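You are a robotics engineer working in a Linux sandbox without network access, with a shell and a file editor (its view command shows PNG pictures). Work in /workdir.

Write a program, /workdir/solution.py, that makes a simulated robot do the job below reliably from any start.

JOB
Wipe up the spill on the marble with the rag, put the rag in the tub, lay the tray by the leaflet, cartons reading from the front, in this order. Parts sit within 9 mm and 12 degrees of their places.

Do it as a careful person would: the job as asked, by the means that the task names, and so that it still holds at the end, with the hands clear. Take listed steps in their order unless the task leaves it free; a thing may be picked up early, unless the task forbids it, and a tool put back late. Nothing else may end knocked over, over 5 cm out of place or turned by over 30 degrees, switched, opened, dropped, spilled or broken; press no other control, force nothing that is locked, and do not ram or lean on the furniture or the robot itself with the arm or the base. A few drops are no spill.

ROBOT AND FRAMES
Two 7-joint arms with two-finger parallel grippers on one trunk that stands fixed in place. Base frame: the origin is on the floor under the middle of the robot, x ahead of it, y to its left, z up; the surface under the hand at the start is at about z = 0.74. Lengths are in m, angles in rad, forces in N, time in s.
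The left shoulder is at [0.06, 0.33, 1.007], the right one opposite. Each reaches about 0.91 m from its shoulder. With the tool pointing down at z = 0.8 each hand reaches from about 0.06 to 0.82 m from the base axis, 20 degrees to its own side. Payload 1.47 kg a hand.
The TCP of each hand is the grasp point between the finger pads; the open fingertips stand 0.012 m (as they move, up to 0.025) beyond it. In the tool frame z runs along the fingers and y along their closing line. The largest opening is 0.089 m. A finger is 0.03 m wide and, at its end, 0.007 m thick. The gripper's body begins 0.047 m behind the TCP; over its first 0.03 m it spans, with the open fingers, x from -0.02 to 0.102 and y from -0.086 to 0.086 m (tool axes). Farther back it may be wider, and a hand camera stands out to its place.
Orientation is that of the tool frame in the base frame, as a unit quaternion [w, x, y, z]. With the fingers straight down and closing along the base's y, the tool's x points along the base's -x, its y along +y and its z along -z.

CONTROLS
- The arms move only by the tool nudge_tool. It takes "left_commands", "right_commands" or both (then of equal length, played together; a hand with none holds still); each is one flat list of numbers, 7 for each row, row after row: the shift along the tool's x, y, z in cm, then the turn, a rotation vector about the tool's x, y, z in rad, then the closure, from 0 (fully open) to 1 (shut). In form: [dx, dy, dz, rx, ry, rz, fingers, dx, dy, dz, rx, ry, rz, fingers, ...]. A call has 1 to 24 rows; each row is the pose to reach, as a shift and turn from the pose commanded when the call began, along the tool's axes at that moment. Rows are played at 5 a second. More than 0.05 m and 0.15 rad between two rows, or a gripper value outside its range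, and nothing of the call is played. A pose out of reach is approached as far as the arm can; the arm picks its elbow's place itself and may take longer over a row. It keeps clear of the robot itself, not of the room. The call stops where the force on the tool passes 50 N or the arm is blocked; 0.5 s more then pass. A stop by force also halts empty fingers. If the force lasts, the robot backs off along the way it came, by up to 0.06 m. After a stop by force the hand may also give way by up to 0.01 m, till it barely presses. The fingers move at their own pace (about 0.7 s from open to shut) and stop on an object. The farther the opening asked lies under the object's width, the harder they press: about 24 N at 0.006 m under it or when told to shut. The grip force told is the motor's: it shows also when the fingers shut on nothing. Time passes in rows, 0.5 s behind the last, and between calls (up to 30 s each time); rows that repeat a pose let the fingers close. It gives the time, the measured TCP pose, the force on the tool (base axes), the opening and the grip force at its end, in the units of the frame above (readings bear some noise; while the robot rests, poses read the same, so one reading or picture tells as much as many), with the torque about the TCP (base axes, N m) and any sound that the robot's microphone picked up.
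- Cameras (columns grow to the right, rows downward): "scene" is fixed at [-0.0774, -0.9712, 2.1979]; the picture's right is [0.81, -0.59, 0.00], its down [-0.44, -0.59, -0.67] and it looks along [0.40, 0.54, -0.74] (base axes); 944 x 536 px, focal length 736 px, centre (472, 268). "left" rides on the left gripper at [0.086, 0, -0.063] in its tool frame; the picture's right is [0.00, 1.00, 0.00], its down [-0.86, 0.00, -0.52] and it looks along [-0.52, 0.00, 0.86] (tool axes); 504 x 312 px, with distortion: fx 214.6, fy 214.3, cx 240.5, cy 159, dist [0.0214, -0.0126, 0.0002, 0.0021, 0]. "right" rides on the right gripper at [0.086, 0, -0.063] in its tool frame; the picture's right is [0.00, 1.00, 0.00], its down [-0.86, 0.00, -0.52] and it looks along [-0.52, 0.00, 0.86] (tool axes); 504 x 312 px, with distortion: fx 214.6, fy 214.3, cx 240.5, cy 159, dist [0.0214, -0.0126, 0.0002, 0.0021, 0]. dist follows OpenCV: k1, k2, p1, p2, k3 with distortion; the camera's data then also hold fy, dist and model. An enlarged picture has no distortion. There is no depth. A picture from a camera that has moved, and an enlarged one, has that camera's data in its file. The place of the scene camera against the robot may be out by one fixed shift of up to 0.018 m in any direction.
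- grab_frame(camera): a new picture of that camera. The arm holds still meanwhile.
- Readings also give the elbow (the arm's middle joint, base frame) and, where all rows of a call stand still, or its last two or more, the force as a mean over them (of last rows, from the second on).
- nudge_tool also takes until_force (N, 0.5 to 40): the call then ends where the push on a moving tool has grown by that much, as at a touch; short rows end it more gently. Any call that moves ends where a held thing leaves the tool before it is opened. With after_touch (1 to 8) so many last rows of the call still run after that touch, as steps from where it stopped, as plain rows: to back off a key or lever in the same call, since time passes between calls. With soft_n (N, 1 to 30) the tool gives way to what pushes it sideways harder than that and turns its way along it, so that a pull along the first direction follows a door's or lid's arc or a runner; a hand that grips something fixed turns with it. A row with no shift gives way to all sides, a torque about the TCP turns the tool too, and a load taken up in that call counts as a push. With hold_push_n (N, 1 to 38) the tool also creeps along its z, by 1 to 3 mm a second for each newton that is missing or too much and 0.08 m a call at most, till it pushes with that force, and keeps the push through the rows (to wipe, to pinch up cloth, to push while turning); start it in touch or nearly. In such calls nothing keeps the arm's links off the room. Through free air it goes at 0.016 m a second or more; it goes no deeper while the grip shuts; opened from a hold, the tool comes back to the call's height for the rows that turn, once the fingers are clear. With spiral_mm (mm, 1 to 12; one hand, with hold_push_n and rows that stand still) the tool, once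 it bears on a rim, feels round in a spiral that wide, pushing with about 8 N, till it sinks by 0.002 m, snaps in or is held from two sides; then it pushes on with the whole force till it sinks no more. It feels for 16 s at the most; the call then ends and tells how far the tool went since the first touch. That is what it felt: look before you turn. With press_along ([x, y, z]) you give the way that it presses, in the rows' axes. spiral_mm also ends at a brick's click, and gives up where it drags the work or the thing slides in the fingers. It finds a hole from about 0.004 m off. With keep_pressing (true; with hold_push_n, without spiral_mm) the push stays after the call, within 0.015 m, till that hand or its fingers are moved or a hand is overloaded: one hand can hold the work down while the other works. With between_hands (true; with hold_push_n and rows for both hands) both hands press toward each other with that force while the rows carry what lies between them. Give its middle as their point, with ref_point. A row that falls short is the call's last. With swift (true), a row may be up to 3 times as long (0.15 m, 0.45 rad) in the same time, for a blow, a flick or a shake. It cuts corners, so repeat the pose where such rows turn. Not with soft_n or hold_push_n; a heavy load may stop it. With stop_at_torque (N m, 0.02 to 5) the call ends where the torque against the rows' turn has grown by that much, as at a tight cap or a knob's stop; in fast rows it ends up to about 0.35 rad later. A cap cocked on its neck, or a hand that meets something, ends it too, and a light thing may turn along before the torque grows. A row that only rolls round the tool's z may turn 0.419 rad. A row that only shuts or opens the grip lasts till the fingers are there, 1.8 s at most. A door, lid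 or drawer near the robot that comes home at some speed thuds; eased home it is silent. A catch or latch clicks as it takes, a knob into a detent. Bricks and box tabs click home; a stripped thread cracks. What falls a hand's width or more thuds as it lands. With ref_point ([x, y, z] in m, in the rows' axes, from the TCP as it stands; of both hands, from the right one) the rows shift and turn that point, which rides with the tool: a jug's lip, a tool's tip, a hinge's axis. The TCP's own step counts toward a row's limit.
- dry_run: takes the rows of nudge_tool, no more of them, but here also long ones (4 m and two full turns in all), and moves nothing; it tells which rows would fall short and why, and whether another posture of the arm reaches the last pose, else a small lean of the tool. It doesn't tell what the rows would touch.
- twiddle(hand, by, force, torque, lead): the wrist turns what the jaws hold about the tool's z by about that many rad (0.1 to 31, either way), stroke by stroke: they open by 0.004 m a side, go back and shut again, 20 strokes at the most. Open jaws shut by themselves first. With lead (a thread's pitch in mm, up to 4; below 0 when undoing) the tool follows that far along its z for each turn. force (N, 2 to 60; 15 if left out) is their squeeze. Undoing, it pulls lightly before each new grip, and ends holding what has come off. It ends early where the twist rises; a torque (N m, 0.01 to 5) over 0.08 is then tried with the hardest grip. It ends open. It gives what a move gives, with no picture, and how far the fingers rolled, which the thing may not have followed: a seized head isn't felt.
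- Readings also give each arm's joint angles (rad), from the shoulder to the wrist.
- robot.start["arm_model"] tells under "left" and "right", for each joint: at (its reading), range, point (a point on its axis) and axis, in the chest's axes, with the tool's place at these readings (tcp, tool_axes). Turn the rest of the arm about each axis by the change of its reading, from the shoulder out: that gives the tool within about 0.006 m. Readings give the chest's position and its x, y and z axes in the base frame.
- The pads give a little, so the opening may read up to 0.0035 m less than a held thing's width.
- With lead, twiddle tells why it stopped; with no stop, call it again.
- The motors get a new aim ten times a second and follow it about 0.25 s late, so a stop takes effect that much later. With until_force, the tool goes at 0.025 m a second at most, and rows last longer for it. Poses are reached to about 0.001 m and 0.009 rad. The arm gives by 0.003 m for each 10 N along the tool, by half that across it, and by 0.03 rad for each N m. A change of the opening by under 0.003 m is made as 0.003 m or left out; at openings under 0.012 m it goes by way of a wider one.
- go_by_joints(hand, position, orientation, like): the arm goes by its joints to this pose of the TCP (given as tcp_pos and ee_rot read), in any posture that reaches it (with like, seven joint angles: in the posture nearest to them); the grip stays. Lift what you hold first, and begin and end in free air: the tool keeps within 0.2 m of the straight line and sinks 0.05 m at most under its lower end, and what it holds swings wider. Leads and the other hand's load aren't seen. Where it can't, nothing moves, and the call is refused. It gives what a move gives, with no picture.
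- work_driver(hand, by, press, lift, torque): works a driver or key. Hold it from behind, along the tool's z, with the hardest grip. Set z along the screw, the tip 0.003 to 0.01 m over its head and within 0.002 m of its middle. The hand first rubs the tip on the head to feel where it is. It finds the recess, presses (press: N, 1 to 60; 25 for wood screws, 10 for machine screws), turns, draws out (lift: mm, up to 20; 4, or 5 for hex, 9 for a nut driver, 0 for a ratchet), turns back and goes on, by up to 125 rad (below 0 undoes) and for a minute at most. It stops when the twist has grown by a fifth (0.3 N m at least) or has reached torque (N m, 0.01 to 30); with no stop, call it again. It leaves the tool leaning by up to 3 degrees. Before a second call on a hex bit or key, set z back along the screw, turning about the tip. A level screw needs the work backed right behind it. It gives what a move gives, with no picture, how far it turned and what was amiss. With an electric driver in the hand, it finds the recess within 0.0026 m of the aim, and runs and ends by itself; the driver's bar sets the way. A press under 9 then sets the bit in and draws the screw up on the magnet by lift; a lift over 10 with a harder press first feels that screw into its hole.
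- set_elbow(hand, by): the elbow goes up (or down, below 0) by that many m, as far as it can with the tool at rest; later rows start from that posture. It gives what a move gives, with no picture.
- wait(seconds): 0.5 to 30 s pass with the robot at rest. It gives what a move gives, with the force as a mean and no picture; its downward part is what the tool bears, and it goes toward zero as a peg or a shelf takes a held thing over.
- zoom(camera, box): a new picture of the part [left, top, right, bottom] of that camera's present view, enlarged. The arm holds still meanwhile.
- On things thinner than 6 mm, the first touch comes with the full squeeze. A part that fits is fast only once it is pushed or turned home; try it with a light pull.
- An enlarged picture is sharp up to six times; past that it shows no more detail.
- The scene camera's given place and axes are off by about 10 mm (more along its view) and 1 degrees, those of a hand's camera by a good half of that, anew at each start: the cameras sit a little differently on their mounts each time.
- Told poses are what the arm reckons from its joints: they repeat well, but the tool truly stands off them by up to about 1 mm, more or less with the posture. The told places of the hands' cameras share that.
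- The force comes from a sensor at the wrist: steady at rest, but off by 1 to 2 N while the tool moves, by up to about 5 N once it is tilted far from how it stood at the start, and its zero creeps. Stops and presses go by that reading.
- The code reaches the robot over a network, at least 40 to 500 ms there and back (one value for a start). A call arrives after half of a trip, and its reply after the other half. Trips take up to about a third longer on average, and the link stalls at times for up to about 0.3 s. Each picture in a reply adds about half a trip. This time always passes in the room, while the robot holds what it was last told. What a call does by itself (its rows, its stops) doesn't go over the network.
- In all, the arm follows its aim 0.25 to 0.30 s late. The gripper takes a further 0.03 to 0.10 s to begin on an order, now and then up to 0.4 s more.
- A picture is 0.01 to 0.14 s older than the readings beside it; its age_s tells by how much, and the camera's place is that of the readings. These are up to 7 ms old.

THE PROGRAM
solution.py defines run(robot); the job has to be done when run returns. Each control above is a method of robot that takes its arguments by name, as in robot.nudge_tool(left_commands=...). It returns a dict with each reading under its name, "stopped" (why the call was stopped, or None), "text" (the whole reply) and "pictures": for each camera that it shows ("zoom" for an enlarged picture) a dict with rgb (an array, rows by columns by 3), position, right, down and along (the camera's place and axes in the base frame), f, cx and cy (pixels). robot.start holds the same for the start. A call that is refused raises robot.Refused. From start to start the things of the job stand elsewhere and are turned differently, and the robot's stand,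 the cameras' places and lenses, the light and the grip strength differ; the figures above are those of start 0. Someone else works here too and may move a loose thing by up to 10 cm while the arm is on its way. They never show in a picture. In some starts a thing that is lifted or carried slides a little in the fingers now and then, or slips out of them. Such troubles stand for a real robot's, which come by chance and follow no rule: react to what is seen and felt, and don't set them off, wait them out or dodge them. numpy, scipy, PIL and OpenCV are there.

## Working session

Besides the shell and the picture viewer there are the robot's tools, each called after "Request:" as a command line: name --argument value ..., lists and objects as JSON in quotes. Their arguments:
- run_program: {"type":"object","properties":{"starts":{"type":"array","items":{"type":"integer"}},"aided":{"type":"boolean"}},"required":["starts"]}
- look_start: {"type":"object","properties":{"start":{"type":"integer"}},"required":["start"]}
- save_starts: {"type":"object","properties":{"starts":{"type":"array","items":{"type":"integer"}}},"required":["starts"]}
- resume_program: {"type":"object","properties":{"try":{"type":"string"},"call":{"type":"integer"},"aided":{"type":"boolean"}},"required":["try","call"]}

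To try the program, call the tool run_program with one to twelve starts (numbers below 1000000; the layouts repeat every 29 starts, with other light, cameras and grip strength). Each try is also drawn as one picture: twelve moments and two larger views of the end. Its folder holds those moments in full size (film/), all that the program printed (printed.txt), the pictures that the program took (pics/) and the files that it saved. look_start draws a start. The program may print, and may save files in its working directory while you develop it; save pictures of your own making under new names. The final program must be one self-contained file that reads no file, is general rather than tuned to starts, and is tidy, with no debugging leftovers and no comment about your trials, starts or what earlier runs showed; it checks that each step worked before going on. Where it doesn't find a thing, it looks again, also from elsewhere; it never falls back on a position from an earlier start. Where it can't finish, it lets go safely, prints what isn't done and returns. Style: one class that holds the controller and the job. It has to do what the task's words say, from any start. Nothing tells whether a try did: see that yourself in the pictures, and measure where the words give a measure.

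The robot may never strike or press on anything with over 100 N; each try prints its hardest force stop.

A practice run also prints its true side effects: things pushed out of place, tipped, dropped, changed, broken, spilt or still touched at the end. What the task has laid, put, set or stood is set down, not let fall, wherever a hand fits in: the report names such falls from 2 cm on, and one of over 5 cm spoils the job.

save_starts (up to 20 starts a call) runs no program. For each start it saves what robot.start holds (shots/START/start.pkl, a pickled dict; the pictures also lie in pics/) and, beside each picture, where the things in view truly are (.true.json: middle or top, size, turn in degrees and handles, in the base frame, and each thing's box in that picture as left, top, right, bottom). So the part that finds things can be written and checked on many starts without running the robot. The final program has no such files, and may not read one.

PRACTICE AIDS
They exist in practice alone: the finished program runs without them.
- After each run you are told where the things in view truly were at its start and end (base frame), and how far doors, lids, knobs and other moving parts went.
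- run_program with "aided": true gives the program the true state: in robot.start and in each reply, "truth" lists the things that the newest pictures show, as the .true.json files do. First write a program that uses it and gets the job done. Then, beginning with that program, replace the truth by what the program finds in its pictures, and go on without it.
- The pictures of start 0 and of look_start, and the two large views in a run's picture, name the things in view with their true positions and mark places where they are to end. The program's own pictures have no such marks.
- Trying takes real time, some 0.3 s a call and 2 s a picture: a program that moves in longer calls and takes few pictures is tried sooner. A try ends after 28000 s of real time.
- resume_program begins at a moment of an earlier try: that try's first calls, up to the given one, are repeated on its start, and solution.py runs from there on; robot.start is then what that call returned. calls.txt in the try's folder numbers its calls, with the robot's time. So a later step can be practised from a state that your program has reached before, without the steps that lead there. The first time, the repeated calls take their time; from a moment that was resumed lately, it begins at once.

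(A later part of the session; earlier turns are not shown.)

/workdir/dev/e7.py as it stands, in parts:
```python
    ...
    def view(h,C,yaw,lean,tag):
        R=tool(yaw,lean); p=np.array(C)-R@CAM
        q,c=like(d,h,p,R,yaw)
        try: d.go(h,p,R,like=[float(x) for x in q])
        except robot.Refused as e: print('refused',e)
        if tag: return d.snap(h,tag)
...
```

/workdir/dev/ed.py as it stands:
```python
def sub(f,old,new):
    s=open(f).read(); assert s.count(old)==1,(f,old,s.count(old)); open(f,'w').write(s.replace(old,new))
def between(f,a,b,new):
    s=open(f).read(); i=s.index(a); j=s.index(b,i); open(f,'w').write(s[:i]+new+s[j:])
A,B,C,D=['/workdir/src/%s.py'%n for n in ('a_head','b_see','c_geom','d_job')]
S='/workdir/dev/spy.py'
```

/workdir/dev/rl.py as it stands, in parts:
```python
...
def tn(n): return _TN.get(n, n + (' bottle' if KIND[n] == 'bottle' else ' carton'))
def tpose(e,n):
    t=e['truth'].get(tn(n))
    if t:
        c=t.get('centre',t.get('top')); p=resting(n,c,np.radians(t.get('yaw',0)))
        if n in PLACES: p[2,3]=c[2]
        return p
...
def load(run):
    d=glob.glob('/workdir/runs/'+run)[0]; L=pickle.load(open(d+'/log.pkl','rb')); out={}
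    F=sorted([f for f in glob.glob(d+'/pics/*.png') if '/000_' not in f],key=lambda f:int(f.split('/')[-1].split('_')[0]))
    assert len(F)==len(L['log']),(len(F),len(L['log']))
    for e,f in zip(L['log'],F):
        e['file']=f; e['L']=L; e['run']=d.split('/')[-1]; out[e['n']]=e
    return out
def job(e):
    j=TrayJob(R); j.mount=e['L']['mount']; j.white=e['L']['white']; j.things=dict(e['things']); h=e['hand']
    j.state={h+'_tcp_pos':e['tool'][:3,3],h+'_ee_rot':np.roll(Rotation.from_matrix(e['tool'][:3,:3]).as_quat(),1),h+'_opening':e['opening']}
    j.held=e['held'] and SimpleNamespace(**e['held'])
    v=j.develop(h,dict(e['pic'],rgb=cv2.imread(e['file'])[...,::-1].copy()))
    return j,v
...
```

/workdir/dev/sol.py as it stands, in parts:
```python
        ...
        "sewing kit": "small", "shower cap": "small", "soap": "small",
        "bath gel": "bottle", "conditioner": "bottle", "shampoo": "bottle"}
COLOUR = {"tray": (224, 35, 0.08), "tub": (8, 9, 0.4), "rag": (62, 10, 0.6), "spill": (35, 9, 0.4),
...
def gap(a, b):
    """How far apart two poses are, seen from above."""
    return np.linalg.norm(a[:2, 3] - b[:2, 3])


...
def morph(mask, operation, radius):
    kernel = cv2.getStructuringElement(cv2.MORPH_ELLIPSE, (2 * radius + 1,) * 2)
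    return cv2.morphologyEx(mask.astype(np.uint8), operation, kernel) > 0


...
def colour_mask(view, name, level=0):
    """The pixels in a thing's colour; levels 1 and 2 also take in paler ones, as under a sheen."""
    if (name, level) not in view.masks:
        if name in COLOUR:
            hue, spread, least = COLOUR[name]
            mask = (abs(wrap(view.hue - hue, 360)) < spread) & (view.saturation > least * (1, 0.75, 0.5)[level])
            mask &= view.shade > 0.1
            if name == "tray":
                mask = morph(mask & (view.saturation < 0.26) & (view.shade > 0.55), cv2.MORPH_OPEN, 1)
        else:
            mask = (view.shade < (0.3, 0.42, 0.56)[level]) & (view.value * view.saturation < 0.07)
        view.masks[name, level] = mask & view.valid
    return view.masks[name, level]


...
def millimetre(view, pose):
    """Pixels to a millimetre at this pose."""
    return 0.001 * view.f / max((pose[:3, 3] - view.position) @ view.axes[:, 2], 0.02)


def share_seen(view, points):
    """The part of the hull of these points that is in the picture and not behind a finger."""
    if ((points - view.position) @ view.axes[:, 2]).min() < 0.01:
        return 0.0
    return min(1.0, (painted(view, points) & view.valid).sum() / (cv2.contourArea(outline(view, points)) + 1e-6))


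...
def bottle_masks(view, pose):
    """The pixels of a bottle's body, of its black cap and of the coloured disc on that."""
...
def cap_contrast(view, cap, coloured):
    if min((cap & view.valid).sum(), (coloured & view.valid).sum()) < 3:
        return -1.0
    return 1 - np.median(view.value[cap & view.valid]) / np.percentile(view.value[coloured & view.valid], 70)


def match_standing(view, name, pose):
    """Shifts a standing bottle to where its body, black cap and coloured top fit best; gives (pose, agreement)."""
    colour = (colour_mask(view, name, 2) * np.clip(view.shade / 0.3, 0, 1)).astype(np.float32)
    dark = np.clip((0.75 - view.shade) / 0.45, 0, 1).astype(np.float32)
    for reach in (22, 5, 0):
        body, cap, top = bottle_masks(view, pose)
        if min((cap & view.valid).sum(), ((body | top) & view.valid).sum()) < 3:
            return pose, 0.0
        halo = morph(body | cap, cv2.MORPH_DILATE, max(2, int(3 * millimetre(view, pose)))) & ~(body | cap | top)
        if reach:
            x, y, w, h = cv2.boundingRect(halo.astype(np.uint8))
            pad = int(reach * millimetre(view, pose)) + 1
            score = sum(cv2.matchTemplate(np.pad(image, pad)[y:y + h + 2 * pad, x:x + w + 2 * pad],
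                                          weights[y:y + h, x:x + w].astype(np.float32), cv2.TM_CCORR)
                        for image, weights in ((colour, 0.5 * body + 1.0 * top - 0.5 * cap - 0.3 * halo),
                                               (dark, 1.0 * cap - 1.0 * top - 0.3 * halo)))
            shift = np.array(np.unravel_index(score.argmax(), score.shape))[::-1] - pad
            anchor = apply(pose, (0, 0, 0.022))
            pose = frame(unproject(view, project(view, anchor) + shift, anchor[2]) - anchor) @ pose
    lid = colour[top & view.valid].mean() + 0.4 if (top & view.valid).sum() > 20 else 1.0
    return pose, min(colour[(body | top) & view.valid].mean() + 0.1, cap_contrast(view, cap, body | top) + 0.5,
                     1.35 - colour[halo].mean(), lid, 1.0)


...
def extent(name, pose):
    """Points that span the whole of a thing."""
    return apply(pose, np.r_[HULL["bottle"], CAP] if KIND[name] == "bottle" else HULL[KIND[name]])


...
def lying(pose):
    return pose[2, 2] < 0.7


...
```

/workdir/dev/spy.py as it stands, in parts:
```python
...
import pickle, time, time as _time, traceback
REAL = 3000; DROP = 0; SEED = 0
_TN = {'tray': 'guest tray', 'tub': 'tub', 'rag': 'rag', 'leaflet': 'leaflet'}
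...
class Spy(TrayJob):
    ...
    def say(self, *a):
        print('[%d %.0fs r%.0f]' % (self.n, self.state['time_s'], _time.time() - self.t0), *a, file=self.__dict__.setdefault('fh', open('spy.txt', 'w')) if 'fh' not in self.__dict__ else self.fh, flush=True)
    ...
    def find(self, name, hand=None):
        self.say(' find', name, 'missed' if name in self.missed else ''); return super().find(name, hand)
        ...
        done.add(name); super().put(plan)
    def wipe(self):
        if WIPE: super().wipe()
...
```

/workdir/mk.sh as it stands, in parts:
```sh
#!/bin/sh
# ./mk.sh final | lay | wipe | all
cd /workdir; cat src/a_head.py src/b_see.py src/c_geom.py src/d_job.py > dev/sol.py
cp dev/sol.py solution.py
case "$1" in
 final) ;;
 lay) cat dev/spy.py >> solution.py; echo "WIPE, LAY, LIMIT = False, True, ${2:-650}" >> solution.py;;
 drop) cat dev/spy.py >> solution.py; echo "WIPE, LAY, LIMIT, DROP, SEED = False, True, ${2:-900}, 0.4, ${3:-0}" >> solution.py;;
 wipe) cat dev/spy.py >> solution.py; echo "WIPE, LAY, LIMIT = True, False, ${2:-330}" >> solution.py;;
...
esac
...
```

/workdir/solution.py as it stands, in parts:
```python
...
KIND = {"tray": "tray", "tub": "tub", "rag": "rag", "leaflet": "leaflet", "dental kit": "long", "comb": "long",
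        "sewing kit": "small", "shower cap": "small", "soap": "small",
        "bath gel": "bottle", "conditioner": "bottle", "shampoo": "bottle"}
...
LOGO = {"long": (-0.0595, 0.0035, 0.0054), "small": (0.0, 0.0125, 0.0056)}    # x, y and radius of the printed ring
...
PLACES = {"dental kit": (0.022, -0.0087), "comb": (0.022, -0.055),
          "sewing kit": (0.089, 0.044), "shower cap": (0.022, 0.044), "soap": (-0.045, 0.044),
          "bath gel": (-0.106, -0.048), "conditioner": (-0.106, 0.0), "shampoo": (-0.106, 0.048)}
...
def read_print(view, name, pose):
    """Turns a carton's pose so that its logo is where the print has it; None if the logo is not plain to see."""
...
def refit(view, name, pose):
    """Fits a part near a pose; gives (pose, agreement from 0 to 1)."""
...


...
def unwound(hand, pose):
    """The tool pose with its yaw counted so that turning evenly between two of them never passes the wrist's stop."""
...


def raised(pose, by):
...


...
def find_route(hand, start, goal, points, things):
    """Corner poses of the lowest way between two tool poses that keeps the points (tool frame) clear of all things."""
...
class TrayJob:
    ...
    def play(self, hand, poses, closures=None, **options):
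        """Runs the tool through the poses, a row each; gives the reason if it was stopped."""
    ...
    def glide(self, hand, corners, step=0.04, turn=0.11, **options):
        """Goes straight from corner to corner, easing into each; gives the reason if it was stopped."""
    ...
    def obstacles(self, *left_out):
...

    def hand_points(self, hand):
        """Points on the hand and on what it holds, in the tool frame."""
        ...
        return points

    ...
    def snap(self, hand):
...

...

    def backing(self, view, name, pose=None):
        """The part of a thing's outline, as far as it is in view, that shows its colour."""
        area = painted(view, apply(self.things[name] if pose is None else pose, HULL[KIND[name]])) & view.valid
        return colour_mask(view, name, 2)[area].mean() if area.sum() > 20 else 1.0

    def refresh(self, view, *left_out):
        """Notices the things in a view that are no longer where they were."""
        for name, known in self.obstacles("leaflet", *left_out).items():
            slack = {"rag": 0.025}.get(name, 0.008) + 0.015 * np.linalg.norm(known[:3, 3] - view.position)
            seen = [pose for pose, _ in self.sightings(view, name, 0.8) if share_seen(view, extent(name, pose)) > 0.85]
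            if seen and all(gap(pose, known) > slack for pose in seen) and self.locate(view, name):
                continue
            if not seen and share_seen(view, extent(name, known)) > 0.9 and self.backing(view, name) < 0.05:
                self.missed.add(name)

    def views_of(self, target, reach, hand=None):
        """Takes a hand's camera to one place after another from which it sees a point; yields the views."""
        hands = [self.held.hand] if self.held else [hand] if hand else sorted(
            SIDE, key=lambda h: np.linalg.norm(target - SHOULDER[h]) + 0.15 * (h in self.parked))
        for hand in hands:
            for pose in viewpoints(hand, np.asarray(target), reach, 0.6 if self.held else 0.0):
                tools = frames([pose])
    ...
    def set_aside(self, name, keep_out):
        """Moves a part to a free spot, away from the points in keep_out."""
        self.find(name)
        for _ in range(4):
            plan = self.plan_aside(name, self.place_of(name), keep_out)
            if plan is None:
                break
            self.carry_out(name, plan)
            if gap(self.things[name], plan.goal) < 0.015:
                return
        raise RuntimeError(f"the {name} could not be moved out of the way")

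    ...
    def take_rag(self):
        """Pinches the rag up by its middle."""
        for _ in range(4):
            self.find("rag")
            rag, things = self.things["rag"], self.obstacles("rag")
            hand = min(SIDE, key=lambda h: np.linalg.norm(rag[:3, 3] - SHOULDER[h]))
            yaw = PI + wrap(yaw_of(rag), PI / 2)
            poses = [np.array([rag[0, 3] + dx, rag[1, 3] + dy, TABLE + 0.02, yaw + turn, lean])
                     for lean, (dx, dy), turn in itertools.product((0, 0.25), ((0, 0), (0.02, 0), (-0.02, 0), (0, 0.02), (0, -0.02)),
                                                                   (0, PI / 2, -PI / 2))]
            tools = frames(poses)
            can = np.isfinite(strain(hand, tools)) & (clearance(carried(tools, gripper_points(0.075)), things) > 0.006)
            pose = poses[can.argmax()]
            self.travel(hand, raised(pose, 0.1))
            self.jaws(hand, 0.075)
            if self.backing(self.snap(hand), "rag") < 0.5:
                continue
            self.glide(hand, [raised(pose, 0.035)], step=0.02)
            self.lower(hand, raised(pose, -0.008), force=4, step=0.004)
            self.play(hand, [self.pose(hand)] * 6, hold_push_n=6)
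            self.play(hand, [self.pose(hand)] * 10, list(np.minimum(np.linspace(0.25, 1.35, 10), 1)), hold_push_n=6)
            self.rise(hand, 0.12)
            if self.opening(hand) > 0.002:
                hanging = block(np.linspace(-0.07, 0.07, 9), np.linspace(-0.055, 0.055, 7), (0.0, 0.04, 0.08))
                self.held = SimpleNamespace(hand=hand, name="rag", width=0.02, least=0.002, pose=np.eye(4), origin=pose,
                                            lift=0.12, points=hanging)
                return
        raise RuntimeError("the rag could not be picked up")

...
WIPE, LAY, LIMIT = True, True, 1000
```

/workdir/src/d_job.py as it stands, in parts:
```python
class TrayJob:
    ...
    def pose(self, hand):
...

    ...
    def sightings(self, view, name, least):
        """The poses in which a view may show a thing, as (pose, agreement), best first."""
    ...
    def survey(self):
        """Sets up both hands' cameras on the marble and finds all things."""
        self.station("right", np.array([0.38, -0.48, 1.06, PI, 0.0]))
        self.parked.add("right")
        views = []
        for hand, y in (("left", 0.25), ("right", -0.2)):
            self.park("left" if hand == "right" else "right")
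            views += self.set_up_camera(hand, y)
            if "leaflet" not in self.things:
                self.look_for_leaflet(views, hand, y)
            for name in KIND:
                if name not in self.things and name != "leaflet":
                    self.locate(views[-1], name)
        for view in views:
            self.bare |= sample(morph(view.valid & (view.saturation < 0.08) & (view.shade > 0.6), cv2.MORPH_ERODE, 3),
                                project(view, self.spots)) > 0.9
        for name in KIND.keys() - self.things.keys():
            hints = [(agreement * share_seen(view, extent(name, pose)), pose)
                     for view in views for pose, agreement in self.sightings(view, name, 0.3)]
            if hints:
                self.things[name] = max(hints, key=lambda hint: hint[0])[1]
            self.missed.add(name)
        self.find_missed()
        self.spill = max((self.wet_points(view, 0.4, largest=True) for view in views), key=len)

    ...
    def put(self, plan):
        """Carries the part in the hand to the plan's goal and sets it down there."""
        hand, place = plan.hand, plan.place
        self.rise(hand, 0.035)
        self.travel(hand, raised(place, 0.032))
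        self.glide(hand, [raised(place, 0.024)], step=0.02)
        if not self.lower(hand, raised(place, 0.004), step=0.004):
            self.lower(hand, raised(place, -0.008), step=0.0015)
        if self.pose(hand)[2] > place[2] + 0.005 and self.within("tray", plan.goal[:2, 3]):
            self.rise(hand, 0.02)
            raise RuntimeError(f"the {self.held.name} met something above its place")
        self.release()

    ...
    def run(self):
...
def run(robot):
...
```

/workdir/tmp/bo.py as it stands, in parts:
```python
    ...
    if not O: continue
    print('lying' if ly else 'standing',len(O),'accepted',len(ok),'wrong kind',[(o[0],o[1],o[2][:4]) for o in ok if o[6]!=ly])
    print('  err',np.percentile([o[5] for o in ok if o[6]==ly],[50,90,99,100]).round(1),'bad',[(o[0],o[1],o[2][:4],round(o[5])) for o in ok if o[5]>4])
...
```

View /workdir/tmp/a.png

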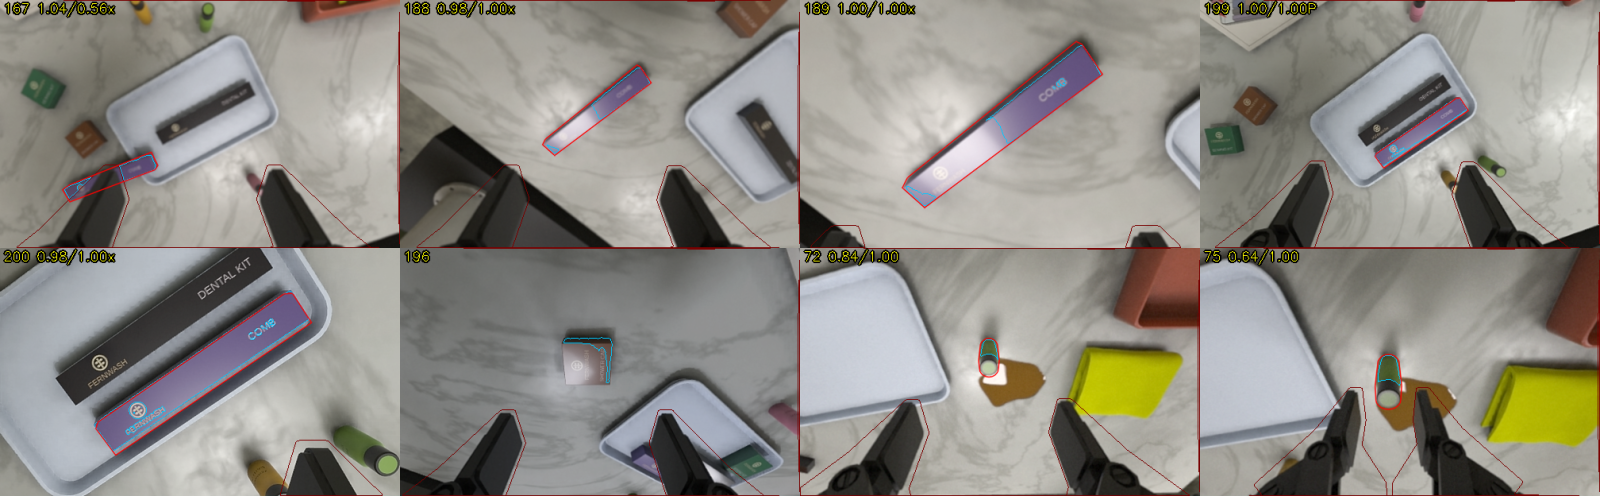

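```bash
cd /workdir && PYTHONPATH=dev python - <<'E'
from ed import *
sub(A,'levels 1 and 2 also take in paler ones','the higher levels also take in paler ones')
sub(A,'(1, 0.75, 0.5)[level]','(1, 0.75, 0.5, 0.2)[level]')
sub(B,'''    lid = colour[top & view.valid].mean() + 0.4 if (top & view.valid).sum() > 20 else 1.0
''','''    lid = (colour_mask(view, name, 3) & (view.shade > 0.3))[top].mean() + 0.45 if (top & view.valid).sum() > 20 else 1.0
''')
sub(D,'if self.pose(hand)[2] > place[2] + 0.005 and','if self.pose(hand)[2] > place[2] + 0.0115 and')
E
./mk.sh all; cat > tmp/bo2.py <<'E'
import sys; sys.path.insert(0,'dev')
from rl import *
from multiprocessing import Pool
B=['bath gel','conditioner','shampoo']
def one(run):
    out=[]; E=load(run.split('/')[-1])
    for n,e in E.items():
        if e['hand'] not in e['L']['white'] or 'set_up_camera' in e['where']: continue
        v=None
        for b in B:
            t=e['truth'].get(tn(b))
            if not t or (e['held'] and e['held']['name']==b): continue
            P=tpose(e,b)
            if v is None: j,v=job(e)
            if share_seen(v,extent(b,P))<0.95: continue
            s=j.sightings(v,b,0.1); ly=t['tilt']>45
            p,a=s[0] if s else (P,0)
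            out.append((run[5:].replace('start',''),n,b,ly,float(a),float(1000*gap(p,P)),lying(p),float(millimetre(v,P)),'zoom' in e['file']))
    return out
with Pool(2) as p: out=sum(p.map(one,sorted(sum([glob.glob('runs/'+a) for a in sys.argv[1:]],[]))),[])
for z in (False,True):
  for ly in (False,True):
    O=[o for o in out if o[3]==ly and o[8]==z]; ok=[o for o in O if o[4]>(0.84 if z else 0.8)]
    if not O: continue
    print('zoom' if z else 'wide','lying' if ly else 'standing',len(O),'accepted',len(ok),'wrong kind',[(o[0],o[1],o[2][:4],round(o[4],2),round(o[7],1)) for o in ok if o[6]!=ly])
    print('  err',np.percentile([o[5] for o in ok if o[6]==ly],[50,90,99,100]).round(1),'bad',[(o[0],o[1],o[2][:4],round(o[5])) for o in ok if o[5]>8][:20])
    if z: print('  low',[(o[0],o[1],o[2][:4],round(o[4],2),round(o[7],1)) for o in O if o[4]<=0.84][:30])
E
time python tmp/bo2.py 020_* 018_*
```

```text
  241 src/a_head.py   326 src/b_see.py   249 src/c_geom.py   803 src/d_job.py  1619 total wide standing 1120 accepted 1090 wrong kind []
  err [1.1 2.3 3.8 4.4] bad []
wide lying 46 accepted 41 wrong kind []
  err [ 1.6  5.8 34.6 35.4] bad [('018_15', 454, 'sham', 33), ('018_15', 460, 'sham', 35)]
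zoom standing 701 accepted 692 wrong kind []
  err [0.9 1.8 3.  3.7] bad []
  low [('018_14', 432, 'bath', 0.82, 0.9), ('020_27', 12, 'bath', 0.63, 0.7), ('020_27', 18, 'bath', 0.64, 2.0), ('020_27', 19, 'bath', 0.63, 2.0), ('020_28', 12, 'bath', 0.75, 1.0), ('020_28', 13, 'bath', 0.68, 1.6), ('020_28', 19, 'bath', 0.66, 2.0), ('020_28', 35, 'bath', 0.83, 2.0), ('020_28', 48, 'bath', 0.8, 3.5)]
zoom lying 56 accepted 56 wrong kind []
  err [1.2 2.9 4.4 4.5] bad []
  low []
real	1m41.490s
user	3m4.064s
sys	0m10.530s
```

```bash
cd /workdir && grep -E 'bath' runs/020_start2[78]/spy.txt | head -24 | cut -c1-140; python dev/rl.py 020_start27:bath:12,18,19 020_start28:bath:12,13,19,35,48
```

```text
runs/020_start27/spy.txt:[19 22s r33]   locate left bath gel NO
runs/020_start27/spy.txt:[35 52s r65]   locate right bath gel NO
runs/020_start27/spy.txt:[35 52s r66]  find bath gel missed
runs/020_start27/spy.txt:[39 61s r74]   locate right bath gel NO
runs/020_start27/spy.txt:[42 65s r78]   locate right bath gel at [ 0.633 -0.153] err [ 1.1 -0.2] 0.0 tilt 0
runs/020_start27/spy.txt:[45 68s r83]  find bath gel 
runs/020_start27/spy.txt:[49 72s r90]   locate right bath gel at [ 0.632 -0.154] err [ 0.3 -0.8] 0.0 tilt 0
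runs/020_start27/spy.txt:[49 72s r90] pick bath gel right [ 0.632 -0.154  0.787  3.142 -0.   ] -> [ 0.4   -0.02   0.787  3.142 -0.   ] cost 
runs/020_start27/spy.txt:[61 93s r112]   release bath gel [ 0.399 -0.02   0.787  3.146 -0.004]
runs/020_start27/spy.txt:[63 97s r116]  find bath gel 
runs/020_start27/spy.txt:[67 101s r122]   locate right bath gel at [ 0.399 -0.021] err [ 0.  -0.8] 0.0 tilt 0
runs/020_start27/spy.txt:[262 434s r949]  find bath gel 
runs/020_start27/spy.txt:[265 438s r954]   locate left bath gel at [ 0.4  -0.02] err [ 0.7 -0. ] 0.0 tilt 0
runs/020_start27/spy.txt:[265 438s r955] pick bath gel left [ 0.4   -0.02   0.787  3.142 -0.   ] -> [ 0.554  0.174  0.79   2.978 -0.   ] cos
runs/020_start27/spy.txt:[277 461s r979]   release bath gel [ 0.554  0.174  0.791  2.973 -0.006]
runs/020_start27/spy.txt:[283 468s r989]   locate left bath gel at [0.554 0.174] err [0.3 0.1] 0.0 tilt 0
runs/020_start27/spy.txt:[338 564s r1103]   locate left bath gel at [0.554 0.174] err [0.4 0.3] 0.0 tilt 0
runs/020_start28/spy.txt:[19 22s r38]   locate left bath gel NO
runs/020_start28/spy.txt:[35 60s r75]   locate right bath gel NO
runs/020_start28/spy.txt:[35 60s r77]  find bath gel missed
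runs/020_start28/spy.txt:[38 70s r84]   locate right bath gel NO
runs/020_start28/spy.txt:[41 75s r89]   locate right bath gel at [ 0.588 -0.122] err [ 0.6 -0.2] 0.0 tilt 0
runs/020_start28/spy.txt:[45 84s r99]  find bath gel 
runs/020_start28/spy.txt:[49 91s r106]   locate left bath gel at [ 0.587 -0.122] err [-0.1  0.1] 0.0 tilt 0
```

View /workdir/tmp/a.png

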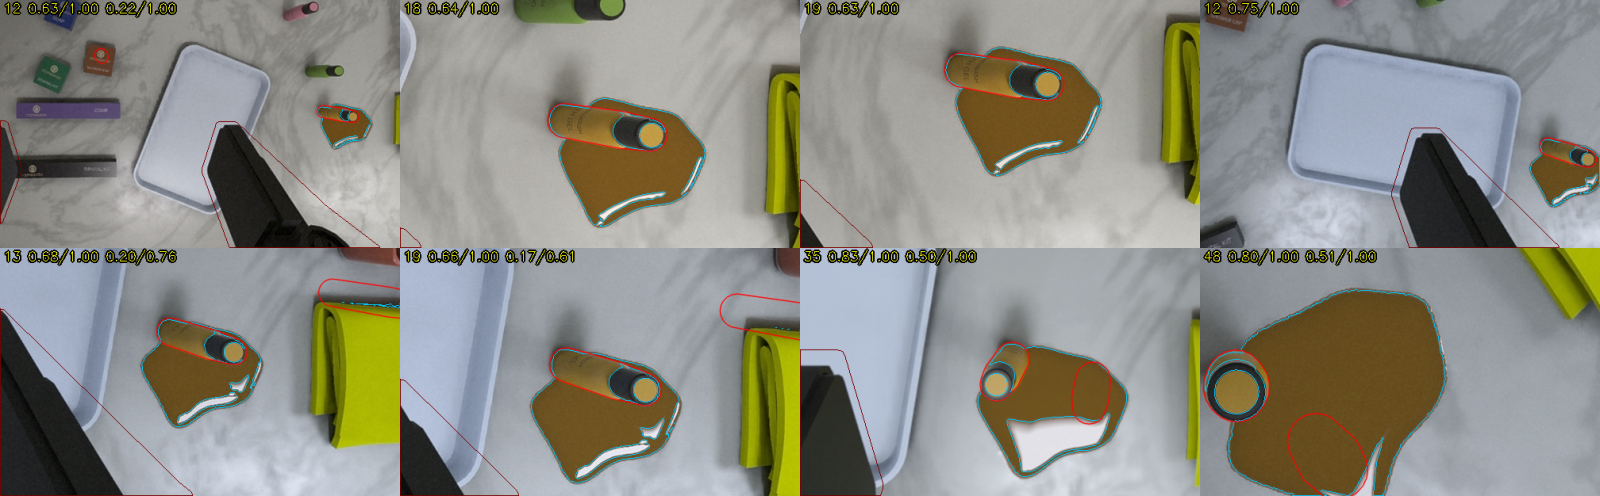

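```bash
cd /workdir && PYTHONPATH=dev python - <<'E'
from ed import *
between(B,'    lid = (colour_mask(view, name, 3)','def match_lying','''    lid, alone = 1.0, 1.35 - colour[halo].mean()
    if (top & view.valid).sum() > 20:
        lid = (colour_mask(view, name, 3) & (view.shade > 0.3))[top].mean() + 0.45
        alone = max(alone, 1.05 - (colour[cap] > 0.9).mean())
    return pose, min(colour[(body | top) & view.valid].mean() + 0.1, cap_contrast(view, cap, body | top) + 0.5, lid, alone, 1.0)


''')
E
./mk.sh all; sed -i 's/if not t or (e\[.held.\] and e\[.held.\]\[.name.\]==b): continue/if not t or (e["held"] and e["held"]["name"]==b): continue/; s/            if share_seen(v,extent(b,P))<0.95: continue/            s=j.sightings(v,b,0.1); f=[(round(float(a),2),round(float(gap(p,P)),2)) for p,a in s if a>0.72 and gap(p,P)>0.02 and share_seen(v,extent(b,p))>0.85]\n            if f: print("FALSE",run,n,b,f)\n            if share_seen(v,extent(b,P))<0.95: continue/; s/            s=j.sightings(v,b,0.1); ly=/            ly=/' tmp/bo2.py; time python tmp/bo2.py 020_* 017_*
```

```text
  241 src/a_head.py   328 src/b_see.py   249 src/c_geom.py   803 src/d_job.py  1621 total FALSE runs/020_start32 46 bath gel [(0.73, 0.23)]
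wide standing 683 accepted 675 wrong kind []
  err [1.  1.9 3.  4.2] bad []
wide lying 3 accepted 3 wrong kind []
  err [4.5 7.4 8.  8.1] bad [('017_0', 91, 'cond', 8)]
zoom standing 420 accepted 413 wrong kind []
  err [0.8 1.9 2.7 3.3] bad []
  low [('020_27', 12, 'bath', 0.63, 0.7), ('020_27', 18, 'bath', 0.78, 2.0), ('020_27', 19, 'bath', 0.79, 2.0), ('020_28', 12, 'bath', 0.75, 1.0), ('020_28', 13, 'bath', 0.74, 1.6), ('020_28', 19, 'bath', 0.79, 2.0), ('020_28', 35, 'bath', 0.83, 2.0)]
zoom lying 2 accepted 1 wrong kind []
  err [5.1 5.1 5.1 5.1] bad []
  low [('017_0', 86, 'cond', 0.82, 2.7)]
real	1m52.866s
user	3m25.404s
sys	0m9.473s
```

```bash
cd /workdir && python - <<'E'
import sys; sys.path.insert(0,'dev')
from rl import *
for r,ns in (('020_start27',(18,19,39)),('020_start28',(12,13,19,35,38,48)),('020_start32',(46,))):
    E=load(r)
    for n in ns:
        j,v=job(E[n]); b='bath gel'; P=tpose(E[n],b)
        colour=(colour_mask(v,b,2)*np.clip(v.shade/0.3,0,1)); dark=np.clip((0.75-v.shade)/0.45,0,1)
        for p,a in j.sightings(v,b,0.45):
            body,cap,top=bottle_masks(v,p); c1=morph(cap,cv2.MORPH_ERODE,1)
            print(r[4:],n,'%.2f gap %.0f'%(a,1000*gap(p,P)),'col %.2f er %.2f lv0 %.2f dark %.2f'%((colour[cap]>0.9).mean(),(colour[c1]>0.9).mean(),(colour_mask(v,b,0)&(v.shade>0.3))[cap].mean(),dark[cap].mean()),top.sum())
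E
```

```text
start27 18 0.78 gap 1 col 0.27 er 0.17 lv0 0.17 dark 0.88 780
start27 19 0.79 gap 2 col 0.26 er 0.16 lv0 0.17 dark 0.88 777
start27 39 0.84 gap 1 col 0.21 er 0.09 lv0 0.15 dark 0.93 1664
start27 39 0.50 gap 65 col 0.81 er 0.82 lv0 0.80 dark 0.06 2326
start28 12 0.75 gap 1 col 0.43 er 0.20 lv0 0.33 dark 0.82 214
start28 13 0.74 gap 1 col 0.31 er 0.18 lv0 0.21 dark 0.86 519
start28 19 0.79 gap 0 col 0.26 er 0.15 lv0 0.16 dark 0.88 780
start28 35 0.83 gap 1 col 0.31 er 0.22 lv0 0.17 dark 0.67 789
start28 35 0.50 gap 57 col 0.87 er 0.89 lv0 0.87 dark 0.40 791
start28 38 0.76 gap 0 col 0.29 er 0.15 lv0 0.24 dark 0.93 999
start28 38 0.50 gap 56 col 0.81 er 0.82 lv0 0.80 dark 0.16 2569
start28 48 0.87 gap 0 col 0.18 er 0.12 lv0 0.12 dark 0.83 2588
start28 48 0.51 gap 42 col 0.87 er 0.87 lv0 0.87 dark 0.27 2462
start32 46 0.73 gap 229 col 1.00 er 1.00 lv0 1.00 dark 0.25 2332
```

```bash
cd /workdir && PYTHONPATH=dev python - <<'E'
from ed import *
sub(B,'alone = max(alone, 1.05 - (colour[cap] > 0.9).mean())','alone = max(alone, dark[cap].mean() + 0.1)')
E
./mk.sh all; time python tmp/bo2.py 020_* 017_* 018_start1[45]
```

```text
  241 src/a_head.py   328 src/b_see.py   249 src/c_geom.py   803 src/d_job.py  1621 total FALSE runs/018_start14 120 shampoo [(0.72, 1.01)]
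FALSE runs/018_start14 125 conditioner [(0.92, 0.02)]
FALSE runs/018_start15 104 bath gel [(0.78, 0.04)]
FALSE runs/018_start15 454 shampoo [(1.06, 0.03)]
FALSE runs/018_start15 460 shampoo [(1.06, 0.04)]
FALSE runs/020_start32 46 bath gel [(0.73, 0.23)]
wide standing 894 accepted 879 wrong kind []
  err [1.  2.1 3.5 4.2] bad []
wide lying 22 accepted 21 wrong kind []
  err [ 2.5  8.1 35.  35.4] bad [('017_0', 91, 'cond', 8), ('018_15', 454, 'sham', 33), ('018_15', 460, 'sham', 35)]
zoom standing 585 accepted 583 wrong kind []
  err [0.9 1.9 2.8 3.3] bad []
  low [('018_14', 432, 'bath', 0.82, 0.9), ('020_28', 35, 'bath', 0.83, 2.0)]
zoom lying 22 accepted 21 wrong kind []
  err [0.9 2.5 4.6 5.1] bad []
  low [('017_0', 86, 'cond', 0.82, 2.7)]
real	2m22.293s
user	4m31.257s
sys	0m9.951s
```

```bash
cd /workdir && PYTHONPATH=dev python - <<'E'
from ed import *
sub(D,'''        for _ in range(4):
            self.find("rag")
            rag, things''','''        for attempt in range(6):
            least = self.backing(self.find("rag"), "rag") * (0.75 if attempt < 3 else 0.4)
            rag, things''')
sub(D,'''            if self.backing(self.snap(hand), "rag") < 0.5:
                continue
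            self.glide(hand, [raised(pose, 0.035)], step=0.02)
''','''            if self.backing(self.snap(hand), "rag") < least:
                continue
            self.glide(hand, [raised(pose, 0.035)], step=0.02)
            if self.backing(self.snap(hand), "rag") < least:
                continue
''')
sub(S,'''    def wipe(self):''','''    def backing(self, view, name, pose=None):
        r = super().backing(view, name, pose)
        if name == 'rag': self.say('  backing rag %.2f' % r)
        return r
    def travel(self, hand, goal, alone=True):
        if RAGDROP and self.held and self.held.name == 'rag' and self.held.hand == hand and not self.__dict__.get('ragdropped'):
            rng = self.__dict__.setdefault('rng2', np.random.default_rng(SEED + int(abs(self.things['tray'][0, 3]) * 1e6)))
            self.rt = self.__dict__.get('rt', 0) + 1
            if rng.random() < 0.35 or self.rt >= 4:
                self.ragdropped = True
                route = find_route(hand, self.pose(hand), goal, self.hand_points(hand), self.obstacles())
                poses = [self.pose(hand)]
                for c in route:
                    if abs(unwound(hand, c) - poses[-1]).max() > 2e-4: poses += between(poses[-1], unwound(hand, c), 0.025, 0.1)
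                poses = poses[1:max(2, int(len(poses) * rng.uniform(0.3, 1)))]; poses += [poses[-1]] * 3
                self.say('DROP rag', self.rt, poses[-1].round(3)); held, self.held = self.held, None
                self.play(hand, poses, [1.0] * (len(poses) - 4) + [0.5] * 4)
                self.held = held; held.least = np.inf
                raise RuntimeError('DROPPED rag')
        super().travel(hand, goal, alone)
    def wipe(self):''')
sub(S,'REAL = 3000; DROP = 0; SEED = 0','REAL = 4000; DROP = 0; SEED = 0; RAGDROP = 0')
sub('/workdir/mk.sh',' wipe) ',''' ragdrop) cat dev/spy.py >> solution.py; echo "WIPE, LAY, LIMIT, RAGDROP, SEED = True, False, ${2:-400}, 1, ${3:-0}" >> solution.py;;
 wipe) ''')
E
./mk.sh ragdrop; cat > tmp/fuzz.py <<'E'
import sys; sys.path.insert(0,'dev')
from rl import *
import traceback,warnings
warnings.simplefilter('error')
from multiprocessing import Pool
def one(run):
    E=load(run.split('/')[-1]); k=0
    for n,e in E.items():
        if e['hand'] not in e['L']['white']: continue
        j,v=job(e)
        for b in KIND:
            if b=='leaflet': continue
            try:
                s=j.sightings(v,b,0.3); k+=1
                if b in j.things:
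                    j.backing(v,b)
                    if b in PLACES and share_seen(v,extent(b,j.things[b]))>0: refit(v,b,j.things[b])
                P=tpose(e,b)
                for p,a in s:
                    if P is not None and a>(0.7 if KIND[b] in LOGO else 0.84) and gap(p,P)>0.025 and share_seen(v,extent(b,p))>0.85 and (KIND[b] not in LOGO or read_print(v,b,p) is not None) and 'leaflet' in j.things and not (e['held'] and e['held']['name']==b):
                        print('FALSE',run,n,b,round(float(a),2),round(float(gap(p,P)),3),'zoom' in e['file'],flush=True)
            except Exception as x: print('EXC',run,n,b,repr(x)[:80],traceback.extract_tb(x.__traceback__)[-1][1:3],[f.name for f in traceback.extract_tb(x.__traceback__)][-4:],flush=True)
    return k
with Pool(2) as p: print(sum(p.map(one,sorted(sum([glob.glob('runs/'+a) for a in sys.argv[1:]],[])),1)))
E
nohup python tmp/fuzz.py 020_* 018_* > tmp/fuzz.txt 2>&1 &
```

```text
  241 src/a_head.py   328 src/b_see.py   249 src/c_geom.py   805 src/d_job.py  1623 total 
```

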